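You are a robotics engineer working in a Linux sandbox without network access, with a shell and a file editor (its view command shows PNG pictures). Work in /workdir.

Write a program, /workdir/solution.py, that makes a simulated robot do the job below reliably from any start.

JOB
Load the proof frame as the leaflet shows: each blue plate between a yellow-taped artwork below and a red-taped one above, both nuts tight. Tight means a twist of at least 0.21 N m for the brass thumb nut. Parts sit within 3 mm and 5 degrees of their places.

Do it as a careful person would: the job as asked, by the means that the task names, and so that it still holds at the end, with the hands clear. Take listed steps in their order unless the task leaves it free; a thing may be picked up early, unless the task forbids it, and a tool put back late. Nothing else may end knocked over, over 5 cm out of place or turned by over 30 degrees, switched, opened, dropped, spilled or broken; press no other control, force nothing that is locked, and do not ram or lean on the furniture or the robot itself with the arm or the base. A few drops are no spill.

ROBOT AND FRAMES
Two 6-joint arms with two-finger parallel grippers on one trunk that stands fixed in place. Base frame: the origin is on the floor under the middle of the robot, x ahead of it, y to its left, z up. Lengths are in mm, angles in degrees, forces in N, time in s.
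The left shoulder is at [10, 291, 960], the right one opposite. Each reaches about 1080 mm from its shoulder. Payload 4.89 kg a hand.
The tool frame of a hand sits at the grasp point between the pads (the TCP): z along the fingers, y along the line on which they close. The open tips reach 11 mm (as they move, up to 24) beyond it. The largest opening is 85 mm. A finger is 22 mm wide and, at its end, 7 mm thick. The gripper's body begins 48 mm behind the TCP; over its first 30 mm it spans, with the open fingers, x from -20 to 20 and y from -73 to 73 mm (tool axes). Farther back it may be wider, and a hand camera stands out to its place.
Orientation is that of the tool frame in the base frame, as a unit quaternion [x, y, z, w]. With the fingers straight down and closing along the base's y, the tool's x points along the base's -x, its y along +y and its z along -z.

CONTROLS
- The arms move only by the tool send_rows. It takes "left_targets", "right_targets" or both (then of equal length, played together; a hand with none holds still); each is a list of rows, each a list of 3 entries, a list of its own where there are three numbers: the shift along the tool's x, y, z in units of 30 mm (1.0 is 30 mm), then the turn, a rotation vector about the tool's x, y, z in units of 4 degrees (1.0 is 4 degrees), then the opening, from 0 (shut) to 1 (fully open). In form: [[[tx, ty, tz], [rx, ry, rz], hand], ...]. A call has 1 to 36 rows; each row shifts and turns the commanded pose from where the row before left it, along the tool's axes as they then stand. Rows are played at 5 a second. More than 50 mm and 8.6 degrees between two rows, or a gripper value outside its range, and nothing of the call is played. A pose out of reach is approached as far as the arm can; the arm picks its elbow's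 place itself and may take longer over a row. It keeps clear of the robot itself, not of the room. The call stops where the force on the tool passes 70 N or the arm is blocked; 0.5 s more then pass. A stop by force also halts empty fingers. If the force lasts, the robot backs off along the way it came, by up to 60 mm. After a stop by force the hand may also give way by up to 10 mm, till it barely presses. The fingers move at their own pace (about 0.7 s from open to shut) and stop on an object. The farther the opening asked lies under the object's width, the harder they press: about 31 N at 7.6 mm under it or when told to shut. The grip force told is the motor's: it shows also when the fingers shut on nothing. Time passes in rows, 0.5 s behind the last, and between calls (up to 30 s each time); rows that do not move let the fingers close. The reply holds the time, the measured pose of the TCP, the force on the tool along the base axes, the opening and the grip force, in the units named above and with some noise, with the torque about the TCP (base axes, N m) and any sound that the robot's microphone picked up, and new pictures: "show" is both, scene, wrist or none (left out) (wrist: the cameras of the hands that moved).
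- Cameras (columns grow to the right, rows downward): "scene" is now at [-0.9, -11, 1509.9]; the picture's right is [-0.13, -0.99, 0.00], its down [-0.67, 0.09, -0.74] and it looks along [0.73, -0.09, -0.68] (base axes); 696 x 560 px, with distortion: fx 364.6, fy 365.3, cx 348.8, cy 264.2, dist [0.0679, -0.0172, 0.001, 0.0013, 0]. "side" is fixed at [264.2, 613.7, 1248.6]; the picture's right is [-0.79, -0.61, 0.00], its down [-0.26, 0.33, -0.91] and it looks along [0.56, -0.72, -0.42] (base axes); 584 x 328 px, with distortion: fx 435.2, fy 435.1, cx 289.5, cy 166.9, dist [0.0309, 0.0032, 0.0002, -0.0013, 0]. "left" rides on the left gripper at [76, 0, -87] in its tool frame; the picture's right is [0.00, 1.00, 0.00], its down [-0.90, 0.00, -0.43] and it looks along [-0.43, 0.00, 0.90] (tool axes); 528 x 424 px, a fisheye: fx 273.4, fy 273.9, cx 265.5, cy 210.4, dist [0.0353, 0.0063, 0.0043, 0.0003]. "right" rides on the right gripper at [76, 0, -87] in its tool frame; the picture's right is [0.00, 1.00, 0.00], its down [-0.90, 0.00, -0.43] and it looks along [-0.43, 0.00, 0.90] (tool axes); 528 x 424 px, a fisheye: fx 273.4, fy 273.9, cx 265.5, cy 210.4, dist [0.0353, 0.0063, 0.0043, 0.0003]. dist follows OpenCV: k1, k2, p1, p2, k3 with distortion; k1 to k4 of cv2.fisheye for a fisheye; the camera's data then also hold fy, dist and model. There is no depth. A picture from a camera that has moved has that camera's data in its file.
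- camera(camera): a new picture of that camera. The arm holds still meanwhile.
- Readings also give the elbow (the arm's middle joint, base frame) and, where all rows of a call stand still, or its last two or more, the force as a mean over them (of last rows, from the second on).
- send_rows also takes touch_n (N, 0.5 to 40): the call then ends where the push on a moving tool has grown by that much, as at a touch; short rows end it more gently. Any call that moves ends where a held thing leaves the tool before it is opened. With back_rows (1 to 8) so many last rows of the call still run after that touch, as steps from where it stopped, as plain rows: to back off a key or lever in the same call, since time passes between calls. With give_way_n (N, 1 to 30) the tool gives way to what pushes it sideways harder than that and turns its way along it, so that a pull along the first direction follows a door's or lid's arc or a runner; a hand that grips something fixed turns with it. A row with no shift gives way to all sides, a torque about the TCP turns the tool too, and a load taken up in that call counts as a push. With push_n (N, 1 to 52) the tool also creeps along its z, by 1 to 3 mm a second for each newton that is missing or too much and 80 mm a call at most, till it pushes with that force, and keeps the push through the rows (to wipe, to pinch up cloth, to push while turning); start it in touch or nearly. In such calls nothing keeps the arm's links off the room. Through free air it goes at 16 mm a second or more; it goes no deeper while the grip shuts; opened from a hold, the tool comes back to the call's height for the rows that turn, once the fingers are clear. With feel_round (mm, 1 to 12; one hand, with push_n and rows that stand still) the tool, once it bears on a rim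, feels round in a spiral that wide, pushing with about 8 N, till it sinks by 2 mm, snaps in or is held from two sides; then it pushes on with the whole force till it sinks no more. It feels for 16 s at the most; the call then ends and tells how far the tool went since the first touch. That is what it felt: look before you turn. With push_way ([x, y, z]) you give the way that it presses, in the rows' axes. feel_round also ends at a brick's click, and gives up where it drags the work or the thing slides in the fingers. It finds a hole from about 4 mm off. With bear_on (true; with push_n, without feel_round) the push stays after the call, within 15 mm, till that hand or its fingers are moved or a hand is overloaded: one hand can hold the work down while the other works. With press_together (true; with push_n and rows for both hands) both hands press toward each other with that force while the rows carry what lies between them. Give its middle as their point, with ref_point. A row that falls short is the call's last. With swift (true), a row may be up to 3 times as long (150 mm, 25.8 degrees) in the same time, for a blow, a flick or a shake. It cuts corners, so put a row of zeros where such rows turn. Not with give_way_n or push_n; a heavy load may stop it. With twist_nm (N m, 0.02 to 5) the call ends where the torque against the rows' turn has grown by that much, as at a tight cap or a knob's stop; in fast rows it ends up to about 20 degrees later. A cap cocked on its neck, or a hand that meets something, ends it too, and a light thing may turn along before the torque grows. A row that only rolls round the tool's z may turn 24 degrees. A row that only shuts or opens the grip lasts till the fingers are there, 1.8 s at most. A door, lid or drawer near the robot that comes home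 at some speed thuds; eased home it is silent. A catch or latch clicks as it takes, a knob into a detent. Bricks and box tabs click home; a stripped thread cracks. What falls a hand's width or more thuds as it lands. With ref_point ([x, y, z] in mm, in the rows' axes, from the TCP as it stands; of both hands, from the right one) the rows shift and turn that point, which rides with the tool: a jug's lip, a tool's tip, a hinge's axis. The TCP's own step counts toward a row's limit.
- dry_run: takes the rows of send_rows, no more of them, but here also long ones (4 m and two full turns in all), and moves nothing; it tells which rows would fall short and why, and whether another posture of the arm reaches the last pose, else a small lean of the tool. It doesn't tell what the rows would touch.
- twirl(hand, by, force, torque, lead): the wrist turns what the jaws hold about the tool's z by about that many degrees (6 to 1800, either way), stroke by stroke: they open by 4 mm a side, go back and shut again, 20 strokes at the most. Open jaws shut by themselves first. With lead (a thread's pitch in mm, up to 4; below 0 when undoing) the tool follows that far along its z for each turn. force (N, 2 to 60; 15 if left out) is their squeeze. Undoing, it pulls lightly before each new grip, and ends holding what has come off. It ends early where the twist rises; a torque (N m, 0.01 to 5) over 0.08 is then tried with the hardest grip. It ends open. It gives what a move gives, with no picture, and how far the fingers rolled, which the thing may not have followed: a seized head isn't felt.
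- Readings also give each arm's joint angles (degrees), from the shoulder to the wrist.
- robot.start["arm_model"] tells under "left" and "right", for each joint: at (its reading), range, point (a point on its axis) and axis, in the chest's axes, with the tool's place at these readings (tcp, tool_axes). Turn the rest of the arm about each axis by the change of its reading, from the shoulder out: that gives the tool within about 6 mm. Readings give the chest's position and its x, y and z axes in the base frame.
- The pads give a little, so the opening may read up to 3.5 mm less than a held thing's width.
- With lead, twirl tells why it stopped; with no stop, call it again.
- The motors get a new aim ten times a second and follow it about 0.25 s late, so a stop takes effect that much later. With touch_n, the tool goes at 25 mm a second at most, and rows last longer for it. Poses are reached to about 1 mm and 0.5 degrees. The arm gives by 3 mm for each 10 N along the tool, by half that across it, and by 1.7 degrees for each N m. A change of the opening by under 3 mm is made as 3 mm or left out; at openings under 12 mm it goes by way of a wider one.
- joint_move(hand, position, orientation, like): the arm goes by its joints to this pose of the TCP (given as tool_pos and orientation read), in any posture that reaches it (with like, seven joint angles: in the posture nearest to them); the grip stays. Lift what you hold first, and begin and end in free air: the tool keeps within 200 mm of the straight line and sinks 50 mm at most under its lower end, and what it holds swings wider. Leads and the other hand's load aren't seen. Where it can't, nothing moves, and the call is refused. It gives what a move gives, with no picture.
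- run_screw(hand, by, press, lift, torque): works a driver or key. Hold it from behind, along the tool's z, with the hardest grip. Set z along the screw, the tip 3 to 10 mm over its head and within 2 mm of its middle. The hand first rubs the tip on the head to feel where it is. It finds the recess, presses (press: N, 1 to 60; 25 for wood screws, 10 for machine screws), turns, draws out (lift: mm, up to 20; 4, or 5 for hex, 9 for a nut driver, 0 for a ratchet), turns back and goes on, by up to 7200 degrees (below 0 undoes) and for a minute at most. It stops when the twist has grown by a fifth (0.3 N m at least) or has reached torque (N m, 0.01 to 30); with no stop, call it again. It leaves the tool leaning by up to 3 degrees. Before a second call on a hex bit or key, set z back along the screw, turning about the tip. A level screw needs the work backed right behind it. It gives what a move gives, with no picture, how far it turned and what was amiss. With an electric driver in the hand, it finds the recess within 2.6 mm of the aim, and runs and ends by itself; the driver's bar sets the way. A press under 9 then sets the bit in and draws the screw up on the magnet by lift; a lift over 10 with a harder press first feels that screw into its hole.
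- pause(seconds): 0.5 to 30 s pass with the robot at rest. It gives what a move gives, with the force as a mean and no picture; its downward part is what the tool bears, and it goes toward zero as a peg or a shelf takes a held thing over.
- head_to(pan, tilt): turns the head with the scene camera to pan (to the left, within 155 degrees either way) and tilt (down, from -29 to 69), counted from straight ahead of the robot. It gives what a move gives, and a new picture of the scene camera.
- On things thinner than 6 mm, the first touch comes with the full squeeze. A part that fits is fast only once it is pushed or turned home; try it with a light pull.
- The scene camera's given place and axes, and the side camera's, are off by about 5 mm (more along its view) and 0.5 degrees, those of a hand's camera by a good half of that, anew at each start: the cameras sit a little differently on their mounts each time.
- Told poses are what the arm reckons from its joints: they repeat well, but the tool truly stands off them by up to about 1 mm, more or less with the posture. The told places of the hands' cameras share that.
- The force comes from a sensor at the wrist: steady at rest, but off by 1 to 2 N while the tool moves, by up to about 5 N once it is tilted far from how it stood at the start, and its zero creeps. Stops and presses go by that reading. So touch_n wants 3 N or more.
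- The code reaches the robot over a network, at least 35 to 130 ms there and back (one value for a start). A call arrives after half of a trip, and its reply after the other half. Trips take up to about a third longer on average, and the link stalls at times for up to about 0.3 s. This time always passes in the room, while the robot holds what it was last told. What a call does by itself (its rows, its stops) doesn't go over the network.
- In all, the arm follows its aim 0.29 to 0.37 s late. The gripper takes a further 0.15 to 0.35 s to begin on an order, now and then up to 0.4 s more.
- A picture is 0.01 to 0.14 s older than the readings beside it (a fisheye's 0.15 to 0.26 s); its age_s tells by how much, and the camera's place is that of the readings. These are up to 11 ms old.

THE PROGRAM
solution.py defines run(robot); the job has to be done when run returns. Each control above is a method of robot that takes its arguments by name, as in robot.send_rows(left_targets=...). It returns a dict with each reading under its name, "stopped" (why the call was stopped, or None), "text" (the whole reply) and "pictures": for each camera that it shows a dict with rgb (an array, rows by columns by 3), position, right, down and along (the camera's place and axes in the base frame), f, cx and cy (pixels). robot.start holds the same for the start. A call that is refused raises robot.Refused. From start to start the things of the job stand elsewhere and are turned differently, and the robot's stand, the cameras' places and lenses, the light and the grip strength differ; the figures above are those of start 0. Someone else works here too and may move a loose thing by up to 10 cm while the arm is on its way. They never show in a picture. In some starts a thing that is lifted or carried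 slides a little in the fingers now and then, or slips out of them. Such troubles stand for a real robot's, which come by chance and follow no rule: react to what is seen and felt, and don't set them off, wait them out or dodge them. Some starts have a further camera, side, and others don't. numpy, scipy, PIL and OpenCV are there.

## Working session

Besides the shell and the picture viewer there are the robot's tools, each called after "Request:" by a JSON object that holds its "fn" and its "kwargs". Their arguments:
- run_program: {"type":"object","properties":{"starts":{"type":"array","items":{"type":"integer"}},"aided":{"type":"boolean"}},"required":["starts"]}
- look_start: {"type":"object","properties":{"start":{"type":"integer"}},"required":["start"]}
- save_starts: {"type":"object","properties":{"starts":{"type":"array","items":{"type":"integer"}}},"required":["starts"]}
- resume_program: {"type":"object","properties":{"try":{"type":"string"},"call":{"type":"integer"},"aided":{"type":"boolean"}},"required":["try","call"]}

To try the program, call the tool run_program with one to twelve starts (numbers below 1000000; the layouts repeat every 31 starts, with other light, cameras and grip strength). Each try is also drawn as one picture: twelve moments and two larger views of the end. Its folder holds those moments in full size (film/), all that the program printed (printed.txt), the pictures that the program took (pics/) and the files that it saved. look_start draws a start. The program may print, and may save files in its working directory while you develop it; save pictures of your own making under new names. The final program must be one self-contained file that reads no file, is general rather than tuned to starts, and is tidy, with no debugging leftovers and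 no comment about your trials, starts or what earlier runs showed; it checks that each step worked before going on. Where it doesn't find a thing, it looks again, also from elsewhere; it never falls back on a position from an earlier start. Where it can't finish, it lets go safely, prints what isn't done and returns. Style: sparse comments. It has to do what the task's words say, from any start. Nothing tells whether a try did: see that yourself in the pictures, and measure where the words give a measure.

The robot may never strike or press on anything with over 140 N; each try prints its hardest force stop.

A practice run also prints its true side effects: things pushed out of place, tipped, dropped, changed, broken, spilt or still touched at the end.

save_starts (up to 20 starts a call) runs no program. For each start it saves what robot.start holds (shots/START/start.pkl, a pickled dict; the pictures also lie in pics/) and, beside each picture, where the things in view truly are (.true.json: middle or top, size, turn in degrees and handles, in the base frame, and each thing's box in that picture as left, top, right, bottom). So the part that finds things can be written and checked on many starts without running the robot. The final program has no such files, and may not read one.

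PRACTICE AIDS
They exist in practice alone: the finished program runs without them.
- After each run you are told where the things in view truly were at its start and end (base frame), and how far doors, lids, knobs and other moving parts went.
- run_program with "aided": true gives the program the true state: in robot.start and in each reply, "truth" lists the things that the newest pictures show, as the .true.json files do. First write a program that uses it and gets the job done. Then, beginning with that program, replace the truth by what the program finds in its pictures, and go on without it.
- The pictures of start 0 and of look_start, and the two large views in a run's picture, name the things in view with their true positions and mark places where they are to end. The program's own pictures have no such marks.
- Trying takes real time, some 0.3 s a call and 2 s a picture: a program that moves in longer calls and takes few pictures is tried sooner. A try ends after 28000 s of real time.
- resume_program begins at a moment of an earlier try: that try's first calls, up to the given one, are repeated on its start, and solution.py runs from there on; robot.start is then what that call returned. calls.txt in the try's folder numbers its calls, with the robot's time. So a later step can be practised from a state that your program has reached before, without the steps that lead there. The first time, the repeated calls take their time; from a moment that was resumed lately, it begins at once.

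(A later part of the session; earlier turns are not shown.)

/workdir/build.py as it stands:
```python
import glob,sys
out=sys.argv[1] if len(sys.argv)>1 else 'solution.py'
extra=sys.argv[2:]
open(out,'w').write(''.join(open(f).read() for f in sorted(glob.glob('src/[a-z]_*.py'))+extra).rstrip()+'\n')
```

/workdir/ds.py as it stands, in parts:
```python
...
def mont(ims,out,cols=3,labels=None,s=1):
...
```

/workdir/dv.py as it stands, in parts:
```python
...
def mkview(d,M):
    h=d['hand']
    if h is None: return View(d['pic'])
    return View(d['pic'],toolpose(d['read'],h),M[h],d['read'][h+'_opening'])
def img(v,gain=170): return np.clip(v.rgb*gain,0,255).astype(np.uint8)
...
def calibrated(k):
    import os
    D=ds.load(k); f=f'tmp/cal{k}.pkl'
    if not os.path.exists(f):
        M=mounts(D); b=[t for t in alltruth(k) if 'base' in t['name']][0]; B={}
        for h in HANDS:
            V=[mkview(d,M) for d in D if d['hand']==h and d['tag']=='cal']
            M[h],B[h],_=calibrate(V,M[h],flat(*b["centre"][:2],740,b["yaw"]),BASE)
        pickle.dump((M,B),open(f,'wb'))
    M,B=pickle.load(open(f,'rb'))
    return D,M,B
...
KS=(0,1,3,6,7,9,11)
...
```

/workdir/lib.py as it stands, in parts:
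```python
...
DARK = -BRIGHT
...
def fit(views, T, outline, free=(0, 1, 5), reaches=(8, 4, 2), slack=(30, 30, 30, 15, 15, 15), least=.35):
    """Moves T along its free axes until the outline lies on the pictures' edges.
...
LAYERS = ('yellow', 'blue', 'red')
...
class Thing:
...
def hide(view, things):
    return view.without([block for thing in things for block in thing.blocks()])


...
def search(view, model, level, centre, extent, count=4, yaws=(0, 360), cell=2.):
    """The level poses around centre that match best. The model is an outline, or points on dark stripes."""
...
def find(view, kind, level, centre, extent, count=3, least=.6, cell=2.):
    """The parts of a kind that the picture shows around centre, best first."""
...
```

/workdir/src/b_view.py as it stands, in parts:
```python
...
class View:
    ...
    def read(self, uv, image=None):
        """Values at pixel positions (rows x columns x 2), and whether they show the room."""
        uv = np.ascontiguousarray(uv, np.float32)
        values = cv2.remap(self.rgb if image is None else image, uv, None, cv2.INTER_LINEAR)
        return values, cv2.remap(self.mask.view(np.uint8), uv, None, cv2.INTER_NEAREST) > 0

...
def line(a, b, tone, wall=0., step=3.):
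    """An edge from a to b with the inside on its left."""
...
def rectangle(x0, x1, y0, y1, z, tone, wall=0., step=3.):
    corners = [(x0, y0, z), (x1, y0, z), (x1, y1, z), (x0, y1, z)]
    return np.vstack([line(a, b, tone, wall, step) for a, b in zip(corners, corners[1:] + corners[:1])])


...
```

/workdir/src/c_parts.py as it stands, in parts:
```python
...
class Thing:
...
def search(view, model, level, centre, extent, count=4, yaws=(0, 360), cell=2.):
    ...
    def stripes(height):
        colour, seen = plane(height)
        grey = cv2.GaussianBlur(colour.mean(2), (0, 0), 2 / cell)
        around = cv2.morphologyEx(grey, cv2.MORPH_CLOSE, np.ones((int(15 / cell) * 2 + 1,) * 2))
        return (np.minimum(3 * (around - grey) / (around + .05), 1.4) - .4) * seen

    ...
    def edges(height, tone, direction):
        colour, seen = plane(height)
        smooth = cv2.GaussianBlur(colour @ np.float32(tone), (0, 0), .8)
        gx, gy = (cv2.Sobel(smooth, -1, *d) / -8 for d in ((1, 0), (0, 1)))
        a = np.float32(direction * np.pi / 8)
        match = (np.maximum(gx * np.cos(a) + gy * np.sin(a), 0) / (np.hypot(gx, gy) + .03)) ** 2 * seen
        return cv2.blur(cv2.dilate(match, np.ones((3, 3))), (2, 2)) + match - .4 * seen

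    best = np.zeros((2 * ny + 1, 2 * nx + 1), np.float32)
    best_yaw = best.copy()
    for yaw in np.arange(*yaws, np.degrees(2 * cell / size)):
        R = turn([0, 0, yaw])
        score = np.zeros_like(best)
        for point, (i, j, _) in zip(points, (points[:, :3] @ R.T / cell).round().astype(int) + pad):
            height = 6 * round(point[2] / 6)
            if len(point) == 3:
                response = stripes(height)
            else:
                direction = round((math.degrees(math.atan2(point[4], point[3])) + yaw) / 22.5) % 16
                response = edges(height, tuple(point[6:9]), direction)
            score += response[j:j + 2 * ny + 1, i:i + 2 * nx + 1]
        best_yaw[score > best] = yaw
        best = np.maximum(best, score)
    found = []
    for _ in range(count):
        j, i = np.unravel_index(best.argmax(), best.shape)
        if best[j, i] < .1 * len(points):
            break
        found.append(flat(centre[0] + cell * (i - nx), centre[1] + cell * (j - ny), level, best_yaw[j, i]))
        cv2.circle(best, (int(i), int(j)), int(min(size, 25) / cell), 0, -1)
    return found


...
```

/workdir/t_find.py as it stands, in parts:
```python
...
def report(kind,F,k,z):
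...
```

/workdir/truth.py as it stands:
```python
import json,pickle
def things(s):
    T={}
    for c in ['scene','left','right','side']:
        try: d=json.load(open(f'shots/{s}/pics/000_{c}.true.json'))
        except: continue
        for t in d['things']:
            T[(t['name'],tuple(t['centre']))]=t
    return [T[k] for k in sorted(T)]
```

```bash
cd /workdir && cat exp_common.py exp2.py exp3.py exp4.py; ls runs/012_start0 runs/012_start0/film; ls shots shots/0
```

```text
import pickle
def truth_of(r, name):
    T = r['truth']; T = T['things'] if isinstance(T, dict) else T
    return [t for t in T if name in t['name']]
def show(a, tag, full=False):
    print(tag, a.T[:3, 3].round(1), 'F', a.force, 'op', a.opening, a.squeeze, a.stopped or '', a.text[:900] if full else '')
def okpose(hand, p, yaw, ymin=-1e9, extra=(0, 0), axis=None):
    best = None
    opts = [np.array([lx, ly], float) for lx in range(0, -45, -5) for ly in range(-40, 45, 5)] if axis is None else [np.array(axis) * k for k in range(-40, 41, 2)]
    for l in sorted(opts, key=norm):
        T = hand_pose(p, yaw, l + extra)
        if spare_reach(hand, T) > 6 and wrist_of(T)[1] > ymin: return T
def aided_cal(a, robot, ymin):
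    b = truth_of(robot.start, 'base')[0]; T0 = flat(*b['centre'][:2], 740, b['yaw'])
    c = T0[:3, 3] + [0, 95 * SIDE[a.hand], 0]; V = []
    a.move(okpose(a.hand, [c[0] - 60, c[1], 950], 0, ymin))
    for yaw, z, ex in ((0, 190, (0, 0)), (-90, 110, (0, 0)), (0, 110, (-20, 0)), (90, 110, (0, 0))):
        a.move(okpose(a.hand, c + z * UP, yaw, ymin, ex), rest=3); V.append(a.look())
    a.mount, T, sh = calibrate(V, a.mount, T0, BASE)
    print('cal', a.mount[:3, 3].round(2), T[:3, 3].round(2), round(yaw_of(T), 2), sh)
    return T

def grasp_of(width, low, dx=0, flip=0, side=0, fwd=0):
    R = turn([fwd, 0, 0]) @ turn([0, side, 0]) @ turn([0, 0, 180 * flip]) @ DOWN
    tip = R @ [0, 0, tip_length(width)]
    return pose(np.array([dx, 0, low + 11 * abs(R[2, 0]) + width / 2 * abs(R[2, 1]) * 0]) - tip, R)
def pick_grasp(hand, A, C, width, low, ymin):
    best = None
    for flip in (0, 1):
        for side in range(-34, 35, 2):
            G = grasp_of(width, low, 0, flip, side)
            if all(spare_reach(hand, raised(T @ G, z)) > 3 and wrist_of(T @ G)[1] > ymin for T in (A, C) for z in (0, 60)):
                c = abs(side) + (3 if G[2, 0] < 0 else 0)
                if best is None or c < best[0]: best = c, G, flip, side
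    print('grasp', best[2:]); return best[1]
def run(robot):
    np.set_printoptions(precision=2, suppress=True)
    robot.start['pictures'] = {h: robot.camera(camera=h)['pictures'][h] for h in HANDS}
    L, R = Arm(robot, 'left'), Arm(robot, 'right')
    M = pickle.load(open('/workdir/tmp/cal0.pkl', 'rb'))[0] if 0 else None
    ymin = -415
    robot.start['truth'] = [dict(name='base', centre=[812, -187, 771], yaw=-85)]
    S = {'right': dict(yellow=(908, -485, -89), blue=(723, -485, -90), red=(821, -502, -88)), 'left': dict(yellow=(696, 200, -92), blue=(812, 167, -94), red=(925, 184, -91))}
    BB = {}
    for a in (R, L):
        B = BB[a.hand] = aided_cal(a, robot, ymin); z = DECK
        for c in ('yellow', 'blue', 'red'):
            x, y, yaw = S[a.hand][c]; A = flat(x, y, B[2, 3] + 14, yaw); C = B @ pose((-95 * SIDE[a.hand], 0, z))
            G = pick_grasp(a.hand, A, C, 56, -6, ymin)
            a.move(raised(a.aim, max(0, 850 - a.aim[2, 3])), raised(A @ G, 75), opening=70, rest=3)
            A, sh = fit([a.look()], A, OUTLINE[c], range(6)); print(c, A[:3, 3], turn_vector(A[:3, :3]), sh)
            A = flat(*A[:3, 3], yaw_of(A))
            a.move(raised(A @ G, 15)); a.feel(A @ G, 5, 5); show(a, 'down'); a.grip(0, 4); show(a, 'grip')
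            a.move(raised(a.aim, 75), raised(C @ G, 60), raised(C @ G, 26), rest=3)
            v = a.look(); P, sh = fit([v], a.T @ inverse(G), OUTLINE[c], range(6)); H = inverse(P) @ a.T; d = inverse(a.T @ inverse(G)) @ P
            B2, sh2 = fit([v], B, RIM); print('in hand', d[:3, 3], turn_vector(d[:3, :3]), sh, 'base', (B2 - B)[:3, 3], yaw_of(B2) - yaw_of(B), sh2)
            a.move(raised(C @ H, 21), rest=2); e = inverse(C) @ a.T @ inverse(H); print('err', e[:3, 3], turn_vector(e[:3, :3]))
            a.feel(raised(C @ H, -2), 5, 2); e = inverse(C) @ a.T @ inverse(H); show(a, 'placed %s' % e[:3, 3])
            a.look(); a.grip(68); a.move(raised(a.aim, 60), rest=3)
            P, sh = fit([a.look()], C, OUTLINE[c], range(6)); d = inverse(C) @ P; print('lies', d[:3, 3], turn_vector(d[:3, :3]), sh)
            z += THICK[c]
        a.move(hand_pose([450, 500, 1000]) if a is L else hand_pose([450, -330, 950]))
    pickle.dump((R.mount, L.mount, BB), open('cal.pkl', 'wb'))
    print(repr(R.mount.round(5).tolist()), repr(BB['right'].round(5).tolist()))

def grasp_of(width, low, dx=0, flip=0, side=0, fwd=0):
    R = turn([fwd, 0, 0]) @ turn([0, side, 0]) @ turn([0, 0, 180 * flip]) @ DOWN
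    tip = R @ [0, 0, tip_length(width)]
    return pose(np.array([dx, 0, low + 11 * abs(R[2, 0])]) - tip, R)
def pick_grasp(hand, A, C, width, low, ymin):
    best = None
    for flip in (0, 1):
        for side in range(-34, 35, 2):
            G = grasp_of(width, low, 0, flip, side)
            if all(spare_reach(hand, raised(T @ G, z)) > 1 and wrist_of(T @ G)[1] > ymin for T in (A, C) for z in (0, 60)):
                c = abs(side) + (3 if G[2, 0] < 0 else 0)
                if best is None or c < best[0]: best = c, G, flip, side
    print('grasp', best[2:]); return best[1]
def run(robot):
    np.set_printoptions(precision=2, suppress=True)
    robot.start['pictures'] = {h: robot.camera(camera=h)['pictures'][h] for h in HANDS}
    L, R = Arm(robot, 'left'), Arm(robot, 'right'); a = R; ymin = -415
    R.mount = np.array([[-0.00222, -0.90062, -0.4346, 77.3889], [1.0, -0.00105, -0.00293, -4.01759], [0.00218, -0.4346, 0.90062, -84.93373], [0.0, 0.0, 0.0, 1.0]])
    B = np.array([[0.09375, 0.9956, 0.0, 811.4939], [-0.9956, 0.09375, 0.0, -186.80659], [0.0, 0.0, 1.0, 739.36565], [0.0, 0.0, 0.0, 1.0]])
    V = []
    for dy in (-110, 110):
        a.move(okpose('right', [915, -150 + dy, 870], 0, ymin), opening=85, rest=3); V.append(a.look())
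    A, sh = fit(V, flat(940, -150, B[2, 3] + 14, -90), OUTLINE['lid']); print('lid', A[:3, 3], yaw_of(A), sh)
    B2, sh = fit(V, B, RIM); print('base', B2[:3, 3], yaw_of(B2), sh)
    C = B @ pose((0, 0, DECK + 7)); G = pick_grasp('right', A, C, 56, -1, ymin)
    a.move(raised(A @ G, 60), opening=70, rest=3); a.look()
    a.move(raised(A @ G, 15)); a.feel(A @ G, 5, 5); show(a, 'down'); a.grip(0, 4); show(a, 'grip')
    a.move(raised(a.aim, 70), step=15, rest=2); show(a, 'lifted')
    a.move(raised(C @ G, 50), raised(C @ G, 32), step=20, rest=3)
    v = a.look(); P, sh = fit([v], a.T @ inverse(G), OUTLINE['lid'], (1, 2, 4, 5)); H = inverse(P) @ a.T; d = inverse(a.T @ inverse(G)) @ P
    B2, sh2 = fit([v], B, RIM); print('in hand', d[:3, 3], turn_vector(d[:3, :3]), sh, 'base', (B2 - B)[:3, 3], yaw_of(B2) - yaw_of(B), sh2)
    def where(tag): e = inverse(C) @ a.T @ inverse(H); show(a, f'{tag} {e[:3, 3]} {turn_vector(e[:3, :3])}')
    a.move(raised(C @ H, 29), rest=2); where('over')
    a.feel(raised(C @ H, -2), 4, 2); where('down'); a.look()
    if (inverse(C) @ a.T @ inverse(H))[2, 3] > 3:
        a.press(10, feel_round=3); where('felt'); a.look()
    a.grip(68); a.move(raised(a.aim, 70), rest=3); a.look()
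    a.move(hand_pose([760, -190, 930]), opening=85, rest=3); P, sh = fit([a.look()], C, OUTLINE['lid'], (0, 1, 2, 4, 5)); d = inverse(C) @ P; print('lies', d[:3, 3], turn_vector(d[:3, :3]), sh)
    if abs(d[2, 3]) > 3: return
    for (x, y), s, off in (((686, -337), 182, 0), ((680, -185), -182, 1.5)):
        a.move(hand_pose([x, y, 860]), opening=46); a.move(hand_pose([x, y, 768.5]), rest=2); a.grip(0); show(a, 'nut grip')
        g = a.T[:3, 3] - [x, y, 740]; g[1] = 0
        q = apply(B, (s, 0, STUD_TOP)) + g + [off, 0, 0]
        a.move(hand_pose([x, y, 870]), hand_pose([q[0], q[1], 870]), hand_pose(q + 5 * UP), rest=3); a.look(); print('err', a.T[:3, 3] - q)
        a.feel(hand_pose(q - 25 * UP), 4, 1.5); show(a, 'nut down %s' % (a.T[:3, 3] - q))
        a.press(6, feel_round=3); show(a, 'nut feel %s' % (a.T[:3, 3] - q)); a.look()
        for i in range(6):
            t0 = a.text
            a.command('twirl', hand='right', by=720 if i == 0 else 1800, lead=1.25, torque=.3)
            print('twirl', a.T[:3, 3] - q, yaw_and_lean(a.T)[0], a.force, a.opening, a.stopped, [l for l in a.text.split('\n') if not l.startswith(('left', 'right_', 'chest', 'head'))])
            a.look()
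            if a.stopped: break
        a.asked = 46; a.move(raised(a.aim, 60), rest=2)
        a.move(hand_pose([q[0], q[1], 880]))

def run(robot):
    np.set_printoptions(precision=2, suppress=True)
    robot.start['pictures'] = {h: robot.camera(camera=h)['pictures'][h] for h in HANDS}
    a = Arm(robot, 'right')
    for q, tops in (([828.3, -367.7, 812.5], (.3, .35)), ([795.2, -5.4, 812.5], (.3, .4, .5, .7, 1.0))):
        a.move(hand_pose([q[0], q[1], 880], 100), opening=44); a.move(hand_pose(q, 100), rest=2)
        for t in tops:
            a.command('twirl', hand='right', by=90, lead=1.25, torque=t, force=60)
            print(t, a.T[:3, 3] - q, round(yaw_and_lean(a.T)[0]), a.force, a.opening, [l for l in a.text.split('\n') if not l.startswith(('left', 'right_', 'chest', 'head'))])
        a.grip(44, 4); a.move(raised(a.aim, 60))
runs/012_start0:
calls.txt
film
film.png
pics
printed.txt
solution.py

runs/012_start0/film:
00_165s.png
01_187s.png
02_211s.png
03_234s.png
04_263s.png
05_294s.png
06_330s.png
07_366s.png
08_503s.png
09_598s.png
10_726s.png
11_792s.png
shots:
0
1
10
11
12
13
14
15
2
3
4
5
6
7
8
9

shots/0:
pics
start.pkl
```

View /workdir/start0/pics/000_scene.png

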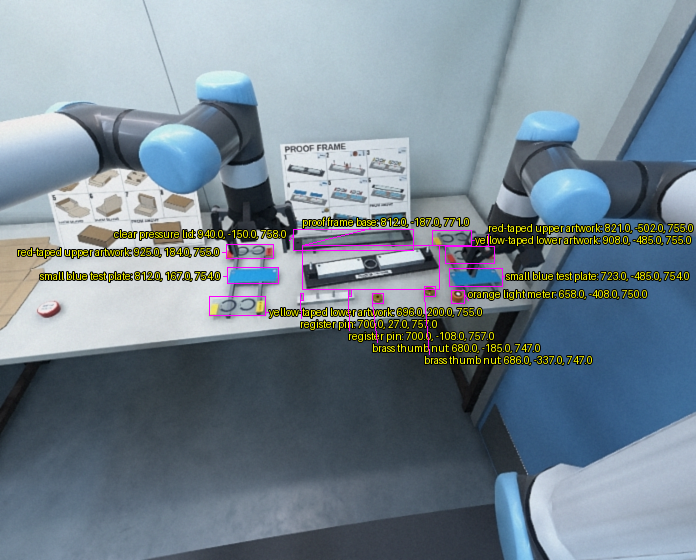

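```bash
cd /workdir && python - <<'E'
from truth import things
for s in range(16):
    T=things(s)
    def f(n): return ' '.join('(%d,%d,%d|%d)'%(*t['centre'],t.get('yaw',0)) for t in T if n in t['name'])
    print(s,'base',f('base'),'lid',f('lid'),'nut',f('nut'),'met',f('meter'))
    print('    Y',f('yellow'),'B',f('blue'),'R',f('red-t'))
print(things(0)[0])
print(set(t['name'] for s in range(16) for t in things(s)))
E
cat exp1.py; cat runs/012_start0/printed.txt | head -60
```

```text
0 base (812,-187,771|-85) lid (940,-150,758|-90) nut (680,-185,747|160) (686,-337,747|-113) met (658,-408,750|-165)
    Y (696,200,755|-92) (908,-485,755|-89) B (723,-485,754|-90) (812,167,754|-94) R (821,-502,755|-88) (925,184,755|-91)
1 base (811,-115,771|88) lid (940,-150,758|-90) nut (674,-280,747|-61) (708,-357,747|-88) met (649,-81,750|-91)
    Y (672,204,755|-87) (894,-501,755|-85) B (725,-466,754|-92) (813,206,754|-90) R (805,-485,755|-90) (905,185,755|-90)
2 base (834,-142,771|-91) lid (940,-100,758|-90) nut (668,-158,747|167) (735,-201,747|-79) met (735,-112,750|49)
    Y (689,252,755|-97) (891,-434,755|-90) B (695,-455,754|-92) (822,218,754|-96) R (809,-457,755|-90) (924,215,755|-88)
3 base (833,-79,771|-93) lid (940,-100,758|-90) nut (655,-86,747|-79) (673,-284,747|84) met (660,-17,750|157)
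    Y (695,176,753|-86) (933,-449,755|-81) B (666,-448,754|-91) (805,247,754|-89) R (824,-378,753|-87) (1019,221,741|-125)
4 base (814,-143,771|-85) lid (940,-150,758|-90) nut (658,-302,747|-96) (664,-221,747|-79) met (665,-157,750|-125)
    Y (709,174,755|-90) (905,-485,755|-90) B (683,-499,754|-89) (792,202,754|-93) R (790,-505,755|-88) (1005,149,741|-105)
5 base (819,-193,771|-94) lid (940,-200,758|-90) nut (689,-224,747|-144) (690,-317,747|-166) met (696,-405,750|39)
    Y (698,116,755|-89) (909,-519,755|-88) B (710,-522,754|-89) (799,120,754|-93) R (826,-516,755|-86) (907,118,755|-88)
6 base (868,-230,771|-91) lid (990,-200,758|-90) nut (725,-380,747|154) (772,-300,747|63) met (769,-235,750|-79)
    Y (744,150,755|-95) (955,-535,755|-90) B (740,-551,754|-92) (845,75,752|-95) R (880,-555,755|-92) (955,135,755|-90)
7 base (814,-168,771|-86) lid (940,-150,758|-90) nut (704,-245,747|-107) (707,-196,747|-86) met (683,-338,750|155)
    Y (733,172,755|-90) (906,-469,755|-93) B (727,-499,754|-92) (805,185,754|-90) R (805,-485,755|-90) (959,202,751|-91)
8 base (820,-142,771|-92) lid (940,-150,758|-90) nut (681,-168,747|124) (713,-360,747|-24) met (700,72,750|-20)
    Y (695,204,755|-94) (929,-501,755|-87) B (696,-465,754|-91) (829,151,754|-90) R (813,-464,755|-88) (1017,163,741|-95)
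9 base (882,-67,771|-90) lid (990,-100,758|-90) nut (714,-266,747|-142) (747,-102,747|62) met (767,-207,750|79)
    Y (749,254,755|-88) (937,-449,755|-87) B (778,-452,754|-91) (870,252,754|-88) R (856,-417,755|-88) (955,235,755|-90)
10 base (826,-182,771|-86) lid (940,-150,758|-90) nut (704,-271,747|60) (719,-202,747|141) met (658,-129,750|-145)
    Y (688,167,755|-88) (934,-501,755|-89) B (675,-503,754|-93) (783,169,754|-95) R (805,-485,755|-90) (922,163,755|-89)
11 base (821,-279,771|-94) lid (940,-250,758|-90) nut (668,-412,747|158) (712,-330,747|-94) met (647,-332,750|-5)
    Y (745,67,755|-88) (976,-563,741|-90) B (673,-561,754|-101) (820,70,754|-88) R (860,-600,755|-91) (991,59,741|-92)
12 base (833,-157,771|-93) lid (940,-150,758|-90) nut (674,-326,747|-87) (710,-246,747|-129) met (693,-179,750|123)
    Y (673,198,755|-82) (908,-501,755|-91) B (676,-468,754|-94) (817,205,754|-91) R (807,-501,755|-96) (904,170,755|-94)
13 base (823,-138,771|-92) lid (940,-150,758|-90) nut (701,-163,747|-46) (726,-380,747|-96) met (657,-237,750|-58)
    Y (689,206,755|-89) (926,-503,755|-92) B (691,-505,754|-81) (811,168,754|-90) R (821,-497,755|-90) (893,164,755|-89)
14 base (832,-174,771|-93) lid (940,-200,758|-90) nut (682,-390,747|136) (739,-322,747|17) met (656,-182,750|-22)
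    Y (671,116,755|-83) (880,-557,755|-89) B (667,-511,754|-95) (824,150,754|-89) R (805,-535,755|-90) (905,135,755|-90)
15 base (816,-275,771|93) lid (940,-250,758|-90) nut (671,-373,747|-72) (687,-310,747|-50) met (669,-258,750|-91)
    Y (726,70,755|-87) (1023,-567,741|-72) B (689,-573,754|-87) (818,69,754|-92) R (792,-569,755|-93) (1001,101,741|-93)
{'name': 'brass thumb nut', 'centre': [680.0, -185.0, 747.0], 'size': [29.0, 29.0, 15.0], 'yaw': 160.0, 'tilt': 0, 'foot_top_z': [740.0, 755.0], 'box': [351, 195, 364, 205]}
{'proof frame base', 'brass thumb nut', 'red-taped upper artwork', 'small blue test plate', 'clear pressure lid', 'register pin', 'yellow-taped lower artwork', 'orange light meter'}

def run(robot):
    np.set_printoptions(precision=2, suppress=True)
    L, R = Arm(robot, 'left'), Arm(robot, 'right')
    L.move(hand_pose([450, 500, 1000]))
    lid = truth_of(robot.start, 'lid')[0]['centre']; ymin = lid[1] - 265
    B = aided_cal(R, robot, ymin); a = R
    B[2, 3] = 740
    # heights by touch
    for name, p in (('pedestal', (95, -5, 30)), ('plate', (100, 38, 12)), ('ring floor', (0, 0, 24))):
        q = apply(B, p)
        a.move(hand_pose([q[0], q[1], 850], -90), opening=0); a.move(hand_pose(q + 32 * UP, -90))
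        a.feel(hand_pose(q + 5 * UP, -90), 3, 1); show(a, name + ' %.1f' % (a.T[2, 3] - 23.8 - 740))
        a.move(hand_pose([q[0], q[1], 850], -90))
    m = np.array(truth_of(robot.start, 'meter')[0]['centre'])
    a.move(hand_pose([m[0], m[1], 850]), opening=55); a.move(hand_pose([m[0], m[1], 774]), rest=2); a.grip(0); show(a, 'meter grip')
    a.move(hand_pose([m[0], m[1], 850])); q = apply(B, (0, 0, 0))
    a.move(hand_pose([q[0], q[1], 850], -90), rest=3); a.look()
    a.move(hand_pose([q[0], q[1], 805], -90), rest=2)
    a.feel(hand_pose([q[0], q[1], 778], -90), 4, 1.5); show(a, 'meter down', True)
    a.press(10, feel_round=4); show(a, 'meter feel', True)
    a.grip(45); a.move(hand_pose([q[0], q[1], 850], -90), rest=3); a.look()
    pins = sorted([np.array(t['centre']) for t in truth_of(robot.start, 'pin')], key=lambda p: p[1])
    for i, (p, x, off) in enumerate(zip(pins, (156, 34, -34, -156), ((0, 0), (1, 0), (0, -2), (1.5, 1.5)))):
        a.move(hand_pose([p[0], p[1], 850]), opening=24); a.move(hand_pose([p[0], p[1], 786]), rest=2); a.grip(0); show(a, 'pin grip')
        g = a.T[:3, 3] - [p[0], p[1], 740]; g[1] = 0
        a.move(hand_pose([p[0], p[1], 860])); q = apply(B, (x, 16, 30)) + g + [*off, 0]
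        a.move(hand_pose([q[0], q[1], 860])); a.move(hand_pose(q + 4 * UP), rest=3); a.look(); print('err', a.T[:3, 3] - q)
        a.feel(hand_pose(q - 25 * UP), 4, 1.5); show(a, 'pin down %.1f' % (a.T[2, 3] - q[2]))
        a.press(10, feel_round=4); show(a, 'pin feel %s' % (a.T[:3, 3] - q), i < 2)
        a.look(); a.grip(24); a.move(hand_pose([q[0], q[1], 860]), rest=3); a.look()
lid [ 939.96 -150.06  753.37] -89.80476385282294 0.8166666666666667
base [ 812.   -187.08  739.37] -84.69966855106142 0.8847736625514403
grasp (0, 6)
down [ 939.9 -152.3  773.1] F [-0.1  0.2  0.6] op 70.0 0.0  
grip [ 939.9 -152.3  773.3] F [-0.36  0.3   0.78] op 55.9 30.9  
lifted [ 940.3 -151.8  842.6] F [-0.61  0.84 -1.78] op 55.9 30.9  
in hand [-0.   -0.27  1.81] [ 0.   -4.68 -1.32] 0.53125 base [0.18 0.3  0.  ] -0.03171621256038293 0.9868421052631579
over [-0.27 -0.62 29.22] [ 0.16 -0.29 -0.85] [ 811.4 -190.   822.4] F [-2.19  0.94 -1.51] op 55.9 30.6  
down [ 0.13 -0.67 15.44] [-0.14  0.05 -0.66] [ 811.5 -190.5  808.6] F [-2.5  0.2 -1.9] op 55.9 30.4 stopped in row 10 (right hand): the force on the tool changed by as much as was asked; the commanded pose now lies on the row's line, as far along as the tool got 
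felt [-0.77  0.09  2.68] [-0.19 -2.96 -0.91] [ 812.1 -188.6  796. ] F [-1.34 -1.08  4.02] op 55.9 30.5 stopped in row 6 (right hand): it sank and bears again, or is held from two sides; the commanded pose is now the measured one 
lies [-0.98  0.56 -0.32] [0.   0.02 0.35] 0.7317073170731707
nut grip [ 686.3 -336.9  768.1] F [0.03 0.59 0.65] op 28.7 31.8  
err [-0.06  0.11  4.63]
nut down [-0.06  0.01 -8.37] [ 828.8 -368.   820.1] F [-0.2  0.8  0.6] op 28.4 30.5 stopped in row 11 (right hand): the force on the tool changed by as much as was asked; the commanded pose now lies on the row's line, as far along as the tool got 
nut feel [ 0.34  0.11 -8.47] [ 829.2 -367.9  820. ] F [0.09 0.78 6.01] op 28.1 31.1 stopped in row 6 (right hand): it sank and bears again, or is held from two sides; the commanded pose is now the measured one 
twirl [ -0.66   0.41 -10.67] 0.11459152082900123 [-0.19  0.47  0.09] 42.3 None ['clock: 434.4', 'fingers rolled: 720.0', 'strokes: 6']
twirl [ -0.56   0.31 -14.37] -159.96413105133524 [-0.05  0.18  0.38] 42.3 None ['clock: 503.0', 'fingers rolled: 1060.0', 'strokes: 7']
twirl [ -0.26   0.21 -15.57] -169.33111992593658 [-0.52 -0.07  0.82] 42.3 None ['clock: 565.1', 'fingers rolled: 495.0', 'strokes: 7']
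twirl [ -0.46   0.21 -15.27] 8.375409024566968 [ 0.09 -0.07 -0.13] 42.3 the twist at the wrist rose to the torque asked for ['clock: 586.4', 'fingers rolled: 0.0', 'strokes: 2', 'stopped: the twist at the wrist rose to the torque asked for']
nut grip [ 679.3 -185.2  768.3] F [-0.62 -0.21  1.75] op 28.4 30.7  
err [-1.03  0.21  5.63]
nut down [-0.43  0.11 -8.47] [794.8  -5.5 820.2] F [-0.1 -0.4  1.3] op 28.4 30.9 stopped in row 12 (right hand): the force on the tool changed by as much as was asked; the commanded pose now lies on the row's line, as far along as the tool got 
nut feel [-0.63  0.01 -8.77] [794.6  -5.6 819.9] F [-1.29 -1.1   6.34] op 28.1 31.5 stopped in row 6 (right hand): it sank and bears again, or is held from two sides; the commanded pose is now the measured one 
twirl [ -0.03   0.01 -10.57] 0.22918281247557193 [0.28 0.4  0.59] 42.3 None ['clock: 658.6', 'fingers rolled: 720.0', 'strokes: 6']
twirl [ -0.23  -0.29 -15.17] -129.53672184614442 [-0.4  -0.21  0.37] 42.3 None ['clock: 726.0', 'fingers rolled: 1030.0', 'strokes: 7']
twirl [ -0.13   0.21 -17.07] -23.541252018020835 [-0.48 -0.37  0.34] 42.8 the twist at the wrist rose to the torque asked for ['clock: 789.1', 'fingers rolled: 526.0', 'strokes: 7', 'stopped: the twist at the wrist rose to the torque asked for']
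```

View /workdir/runs/012_start0/film.png

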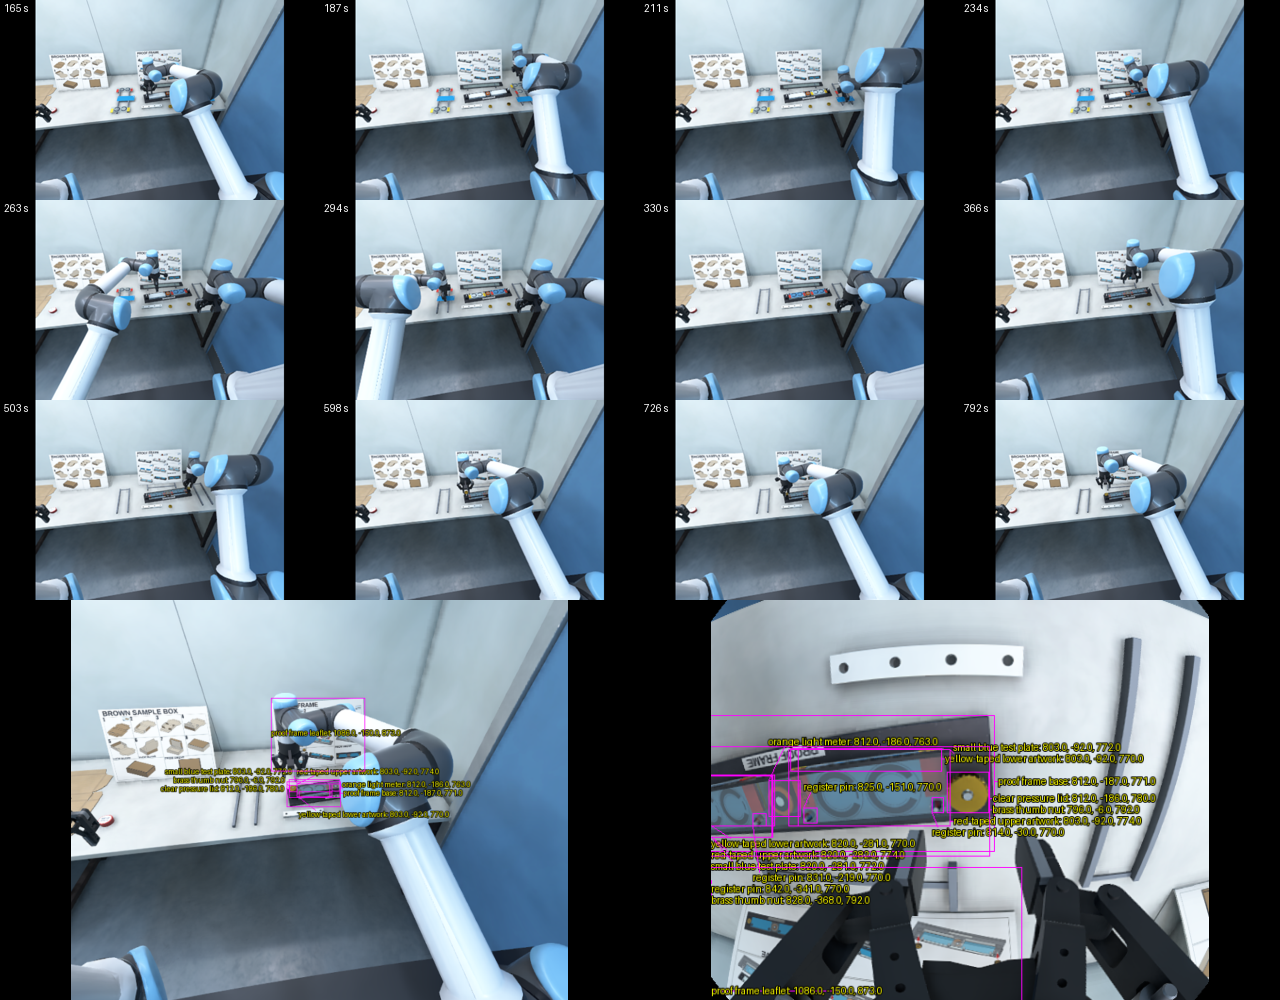

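```bash
cd /workdir && sed -i 's/b\["yaw"\]),BASE)/b["yaw"]),OUTLINE["base"])/' dv.py && cat runs/011_start0/printed.txt | cut -c1-170 | head -30; cat t2.py; python - <<'E'
from dv import *
ims=[];lab=[]
for k in (0,3,11):
    D,M,B=calibrated(k)
    S=[mkview(d,M) for d in D if d['tag']=='survey']
    for v in (S[0],S[2]): ims.append(img(v)); lab.append(f'{k} {v.tool[:3,3].round()}')
ds.mont(ims,'tmp/m.png',2,lab)
print([(d['tag'],d['hand']) for d in D])
E
```

```text
cal [ 77.39  -4.02 -84.93] [ 811.49 -186.81  739.37] -84.62 0.9002659574468085
grasp (1, -16)
yellow [ 907.61 -485.17  753.68] [  0.66  -0.25 -89.06] 1.0
down [ 907.2 -480.1  768.7] F [ 1.  -0.4  1.6] op 70.4 0.1  
grip [ 907.1 -480.   768.7] F [ 1.05 -0.45  1.88] op 55.9 31.1  
in hand [ 0.05 -0.29  0.94] [ 0.35  0.06 -0.  ] 1.0 base [-0.2  -0.06  0.  ] 0.07158095362180461 0.8141592920353983
err [-0.01 -0.06 20.69] [-0.    0.21  0.05]
placed [0.06 0.   0.32] [ 820.2 -275.9  783.8] F [ 1.5 -0.3  4.7] op 55.9 30.8  
lies [-0.01  0.12  0.94] [0.93 0.32 0.  ] 1.0
grasp (1, -16)
blue [ 723.32 -484.52  753.32] [  0.94   0.95 -89.99] 0.925
down [ 722.6 -479.3  769. ] F [ 0.9 -0.5  1.2] op 70.7 0.1  
grip [ 722.6 -479.3  769.1] F [ 1.02 -0.35  1.5 ] op 55.9 30.5  
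in hand [-0.17 -0.25  0.82] [0.31 0.3  0.04] 0.9191176470588235 base [-0.47  0.09  0.  ] 0.050610879794831476 0.6982758620689655
err [-0.18  0.06 21.1 ] [-0.02  0.29 -0.07]
placed [0.24 0.27 5.3 ] [ 820.5 -276.3  791.9] F [1.9 0.  1.8] op 55.9 31.4 stopped in row 11 (right hand): the force on the tool changed by as much as was asked; the com
lies [0.23 0.53 1.52] [-0.39  0.92  0.06] 0.8125
grasp (1, -20)
red [ 820.73 -501.79  753.44] [  1.21  -0.73 -87.79] 1.0
down [ 820.2 -495.4  770.5] F [ 1.6 -0.3  1.8] op 71.2 0.0  
grip [ 820.1 -495.5  770.6] F [ 1.54 -0.11  1.77] op 55.9 30.8  
in hand [-0.14 -0.29 -0.62] [ 0.46 -0.54  0.05] 1.0 base [-0.24  0.22  0.  ] 0.13739291265881093 0.8301886792452831
err [-0.21 -0.81 21.31] [ 0.05 -0.25 -0.14]
placed [ 0.11 -0.53  4.01] [ 819.7 -275.   793.4] F [ 1.3 -0.2  2.3] op 55.9 30.6 stopped in row 12 (right hand): the force on the tool changed by as much as was asked; t
lies [ 0.27 -0.82  0.29] [ 0.06 -0.14  0.07] 1.0
cal [ 74.44   0.54 -86.86] [ 811.71 -186.68  740.38] -84.86 0.7043756670224119
grasp (0, 0)
yellow [696.52 199.76 754.27] [  0.49  -0.74 -92.31] 1.0
down [696.5 199.6 768.7] F [0.3 0.8 0.9] op 70.4 0.1  
grip [696.5 199.6 768.8] F [0.48 0.65 0.74] op 55.9 31.0  
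from t_find import *
for k in KS:
    D,M,B=calibrated(k); z=B['right'][2,3]; c=B['right'][:2,3]
    S=[mkview(d,M) for d in D if d['tag']=='survey']
    base=Thing('base',B['right'])
    print(k,'|'.join(report('lid',find(hide(v,[base]),'lid',z+14,c,(260,330),3,.3),k,z) for v in (S[1],mkview([d for d in D if d['tag']=='cal'][3],M))),end=' ')
    for v,s,h in ((S[0],-1,'right'),(S[2],1,'left')):
        th=[Thing(kind,T) for kind in LAYERS for T,sh in find(v,kind,z+8,c+[0,335*s],(250,170),3,.75)]
        w=hide(v,th+[base]); m=np.mean([t.T[:2,3] for t in th],0)
        print(len(th),report('rack',[(T,0) for T in search(w,RAILS,z,m,(100,80),1)],k,z),end=' ')
    print()
[('scene', None), ('survey', 'right'), ('survey', 'right'), ('cal', 'right'), ('cal', 'right'), ('cal', 'right'), ('cal', 'right'), ('cal', 'right'), ('cal', 'right'), ('yellow-taped lower artwork', 'right'), ('red-taped upper artwork', 'right'), ('small blue test plate', 'right'), ('nut', 'right'), ('nut', 'right'), ('meter', 'right'), ('pins', 'right'), ('pins', 'right'), ('pins', 'right'), ('lid', 'right'), ('lid', 'right'), ('lid', 'right'), ('lid', 'right'), ('survey', 'left'), ('survey', 'left'), ('cal', 'left'), ('cal', 'left'), ('cal', 'left'), ('cal', 'left'), ('cal', 'left'), ('cal', 'left'), ('yellow-taped lower artwork', 'left'), ('red-taped upper artwork', 'left'), ('small blue test plate', 'left')]
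```

View /workdir/tmp/m.png

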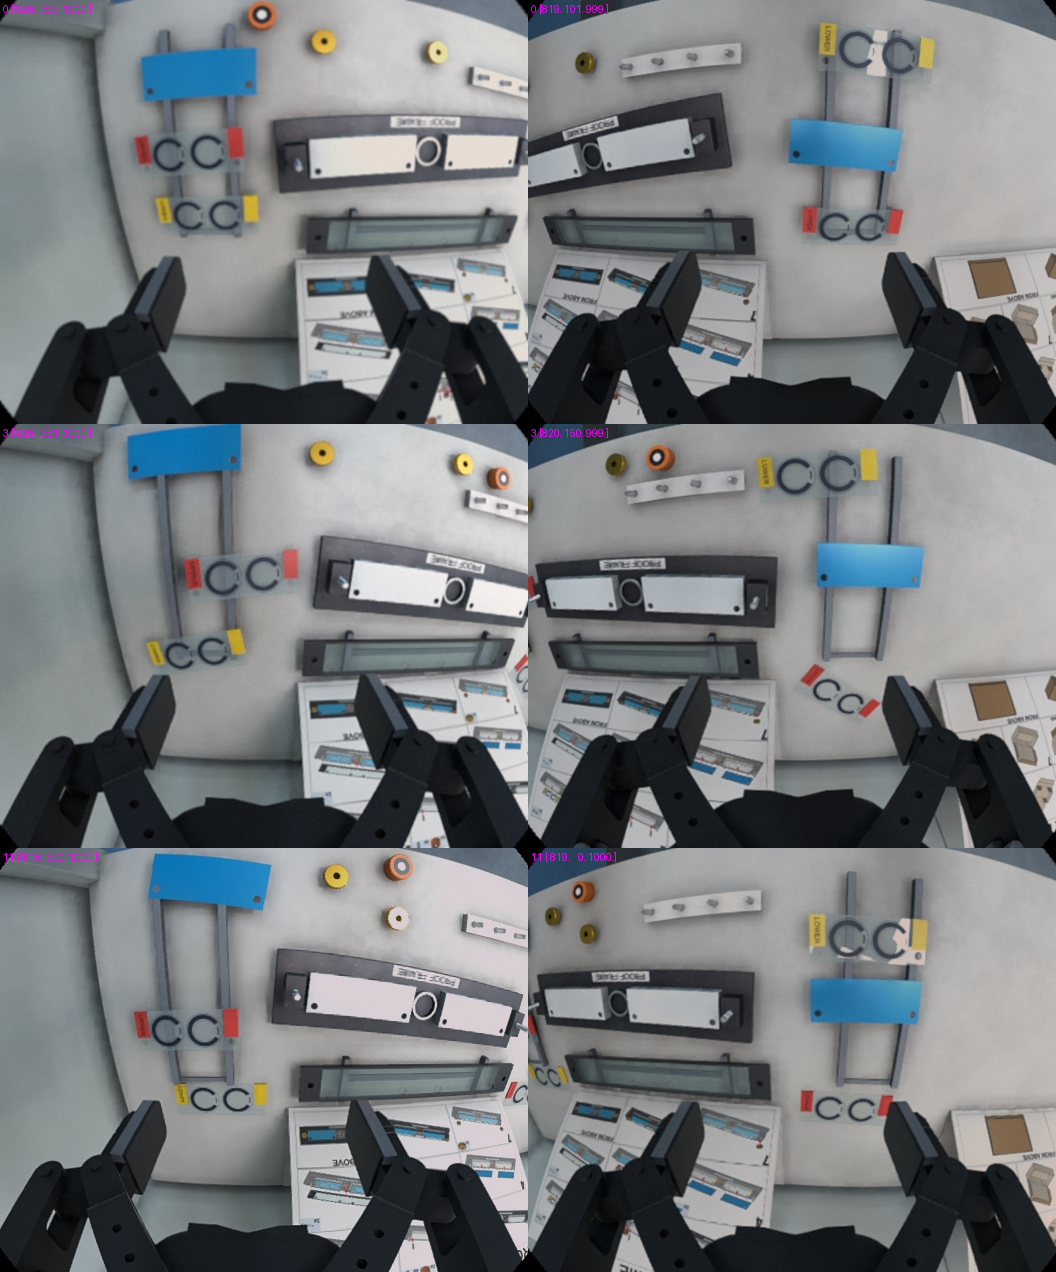

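```bash
cd /workdir && cat > t2.py <<'E'
from t_find import *
def rack(h=6,c=(125,135),L=139):
    return np.vstack([rectangle(-L,L,y-5,y+5,z,DARK,w,4) for y in (-40,40) for z,w in ((14,14),(.3,-14))]
       +[line((x,-30*s,z),(x,30*s,z),DARK,w,2) for x,s in ((c[0],-1),(c[1],1)) for z,w in ((h,h),(.3,-h))])
O=rack()
cases=[]
for k in KS:
    D,M,B=calibrated(k); z=B['right'][2,3]; c=B['right'][:2,3]
    S=[mkview(d,M) for d in D if d['tag']=='survey']
    base=Thing('base',B['right']); print(k,end=' ')
    for v,s,h in ((S[0],-1,'right'),(S[2],1,'left')):
        t0=time.time()
        th=[Thing(kind,T) for kind in LAYERS for T,sh in find(v,kind,z+8,c+[0,335*s],(250,170),3,.75)]
        w=hide(v,[t for t in th if t.kind=='blue']+[base]); m=np.mean([t.T[:2,3] for t in th],0)
        F=[fit([w],T,O,(0,1,5),(5,3,2),least=.45) for T in search(w,O,z,m,(120,80),4,(-6,7))]
        print(len(th),report('rack',F,k,z),end='\n   ')
        F.sort(key=lambda f:-f[1]); cases.append(([w],F[0][0]))
    print()
E
python t2.py
```

```text
0 3 rack 
   Traceback (most recent call last):
  File "/workdir/t2.py", line 17, in <module>
    F.sort(key=lambda f:-f[1]); cases.append(([w],F[0][0]))
                                                  ~^^^
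IndexError: list index out of range
```

```bash
cd /workdir && python - <<'E'
s=open('src/c_parts.py').read()
s=s.replace("best = np.zeros((2 * ny + 1, 2 * nx + 1), np.float32)","best = np.full((2 * ny + 1, 2 * nx + 1), -1e3, np.float32)")
s=s.replace("if best[j, i] < .1 * len(points):","if best[j, i] < -.1 * len(points):")
s=s.replace("int(min(size, 25) / cell), 0, -1)","int(min(size, 25) / cell), -1e3, -1)")
open('src/c_parts.py','w').write(s)
E
python t2.py
```

```text
0 3 rack (4,0,-0,-0d,t0 s0.35) (-92,-4,-0,-7d,t0 s0.09) (-36,0,-0,-0d,t0 s0.25) (-96,14,-0,-4d,t0 s0.10)
   3 rack (12,-4,-0,3d,t0 s0.28) (-20,-5,-0,3d,t0 s0.29) (-90,-10,-0,0d,t0 s0.21) (-19,-9,-0,0d,t0 s0.34)
   
1 3 rack (3,-7,-0,-0d,t0 s0.22) (-111,-6,-0,0d,t0 s0.13) (-52,-6,-0,-0d,t0 s0.15) (-21,-7,-0,-0d,t0 s0.16)
   3 rack (3,-5,-0,2d,t0 s0.32) (-39,-0,-0,-0d,t0 s0.51) (-87,-7,-0,-2d,t0 s0.14) (3,-4,-0,-3d,t0 s0.30)
   
3 3 rack (25,-7,-1,-2d,t0 s0.24) (-13,-7,-1,-0d,t0 s0.23) (-87,-3,-1,4d,t0 s0.14) (-118,-3,-1,-2d,t0 s0.15)
   3 rack (4,-4,-1,3d,t0 s0.37) (85,0,-1,-0d,t0 s0.47) (55,-2,-1,3d,t0 s0.25) (-66,-7,-1,3d,t0 s0.18)
   
6 3 rack (-7,8,-0,-2d,t0 s0.20) (-83,-1,-0,0d,t0 s0.25) (-38,9,-0,-0d,t0 s0.25) (-115,9,-0,-0d,t0 s0.18)
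   3 rack (4,-0,-0,-0d,t0 s0.63) (-38,-0,-0,0d,t0 s0.49) (32,-10,-0,-0d,t0 s0.31) (-66,-10,-0,0d,t0 s0.31)
   
7 3 rack (-111,0,0,-0d,t0 s0.22) (-40,-4,0,-3d,t0 s0.20) (3,-7,0,-1d,t0 s0.23) (-7,7,0,3d,t0 s0.18)
   3 rack (5,-2,0,1d,t0 s0.42) (43,-9,0,0d,t0 s0.36) (-10,0,0,0d,t0 s0.50) (5,-5,0,-2d,t0 s0.34)
   
9 3 rack (4,-11,-1,0d,t0 s0.27) (-26,-11,-1,0d,t0 s0.20) (-59,-11,-1,0d,t0 s0.18) (-109,-5,-1,-4d,t0 s0.13)
   3 rack (3,-5,-1,2d,t0 s0.30) (-41,-7,-1,3d,t0 s0.19) (36,-5,-1,-3d,t0 s0.19) (3,-3,-1,-3d,t0 s0.28)
   
11 3 rack (7,-1,0,0d,t0 s0.61) (-85,-5,0,-0d,t0 s0.20) (-54,-6,0,-1d,t0 s0.20) (28,9,0,-0d,t0 s0.36)
   3 rack (4,-0,0,-0d,t0 s0.62) (42,-6,0,-3d,t0 s0.21) (80,-0,0,0d,t0 s0.36) (-20,-4,0,-3d,t0 s0.22)
   
```

```bash
cd /workdir && cat > t2.py <<'E'
from t_find import *
R=np.array([(x, y, 6) for x in range(-135, 140, 6) for y in (-40, 40)] + [(132, y, 3) for y in range(-28, 29, 2)])
for k in KS:
    D,M,B=calibrated(k); z=B['right'][2,3]; c=B['right'][:2,3]
    S=[mkview(d,M) for d in D if d['tag']=='survey']
    base=Thing('base',B['right']); print(k,end=' ')
    for v,s,h in ((S[0],-1,'right'),(S[2],1,'left')):
        t0=time.time()
        th=[Thing(kind,T) for kind in LAYERS for T,sh in find(v,kind,z+8,c+[0,335*s],(250,170),3,.75)]
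        m=np.mean([t.T[:2,3] for t in th],0)
        for w in (hide(v,[t for t in th if t.kind=='blue']+[base]),hide(v,th+[base])):
          print(report('rack',[(T,0) for T in search(w,R,z,m,(120,80),1,(-6,7))],k,z),end=' ')
    print()
E
python t2.py
```

```text
0 rack (-1,-6,-0,-1d,t0 s0.00) rack (1,-8,-0,-1d,t0 s0.00) rack (14,-5,-0,1d,t0 s0.00) rack (-8,-5,-0,1d,t0 s0.00) 
1 rack (3,-7,-0,-1d,t0 s0.00) rack (3,5,-0,1d,t0 s0.00) rack (-6,-5,-0,1d,t0 s0.00) rack (6,-5,-0,1d,t0 s0.00) 
3 rack (-15,4,-1,1d,t0 s0.00) rack (-13,4,-1,1d,t0 s0.00) rack (4,-4,-1,1d,t0 s0.00) rack (4,-4,-1,1d,t0 s0.00) 
6 rack (-6,4,-0,-1d,t0 s0.00) rack (-6,4,-0,1d,t0 s0.00) rack (-5,-5,-0,1d,t0 s0.00) rack (-47,-5,-0,1d,t0 s0.00) 
7 rack (-6,4,0,1d,t0 s0.00) rack (-0,4,0,-1d,t0 s0.00) rack (16,-4,0,1d,t0 s0.00) rack (-2,-4,0,1d,t0 s0.00) 
9 rack (4,-7,-1,1d,t0 s0.00) rack (4,-9,-1,-1d,t0 s0.00) rack (-5,-4,-1,1d,t0 s0.00) rack (-3,-6,-1,1d,t0 s0.00) 
11 rack (4,4,0,1d,t0 s0.00) rack (2,4,0,1d,t0 s0.00) rack (4,-4,0,1d,t0 s0.00) rack (4,-4,0,1d,t0 s0.00) 
```

```bash
cd /workdir && python - <<'E'
s=open('src/c_parts.py').read()
s=s.replace("return (np.minimum(3 * (around - grey) / (around + .05), 1.4) - .4) * seen","return cv2.GaussianBlur((np.minimum(4 * (around - grey) / (around + .05), 1.4) - .5) * seen, (0, 0), 4 / cell)")
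s=s.replace("""            if len(point) == 3:
                response = stripes(height)
""","""            if len(point) == 4:
                response = point[3] * stripes(height)
""")
s=s.replace("score += response[j:j + 2 * ny + 1, i:i + 2 * nx + 1]","score += response[j:j + 2 * ny + 1, i:i + 2 * nx + 1]")
open('src/c_parts.py','w').write(s)
s=open('t2.py').read()
s=s.replace("R=np.array([(x, y, 6) for x in range(-135, 140, 6) for y in (-40, 40)] + [(132, y, 3) for y in range(-28, 29, 2)])","R=np.array([(x, y, 6, 1 if abs(x) < 140 else -1) for x in range(-165, 166, 6) for y in (-40, 40)] + [(132, y, 3, 1) for y in range(-27, 28, 3)])")
open('t2.py','w').write(s)
E
python t2.py
```

```text
0 rack (-1,-2,-0,-2d,t0 s0.00) rack (1,-6,-0,-1d,t0 s0.00) rack (10,-5,-0,1d,t0 s0.00) rack (20,-5,-0,-1d,t0 s0.00) 
1 rack (3,-3,-0,2d,t0 s0.00) rack (3,-1,-0,2d,t0 s0.00) rack (-4,-5,-0,1d,t0 s0.00) rack (4,-5,-0,-1d,t0 s0.00) 
3 rack (17,0,-1,3d,t0 s0.00) rack (27,4,-1,1d,t0 s0.00) rack (2,-4,-1,1d,t0 s0.00) rack (2,-4,-1,1d,t0 s0.00) 
6 rack (-4,-0,-0,-2d,t0 s0.00) rack (0,2,-0,2d,t0 s0.00) rack (-1,-5,-0,1d,t0 s0.00) rack (5,-5,-0,-1d,t0 s0.00) 
7 rack (-2,0,0,2d,t0 s0.00) rack (-2,2,0,1d,t0 s0.00) rack (16,-4,0,1d,t0 s0.00) rack (2,-4,0,1d,t0 s0.00) 
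9 rack (4,-9,-1,1d,t0 s0.00) rack (4,-5,-1,2d,t0 s0.00) rack (-3,-4,-1,1d,t0 s0.00) rack (1,-6,-1,-1d,t0 s0.00) 
11 rack (56,-0,0,1d,t0 s0.00) rack (4,2,0,-1d,t0 s0.00) rack (4,-4,0,-1d,t0 s0.00) rack (4,-4,0,1d,t0 s0.00) 
```

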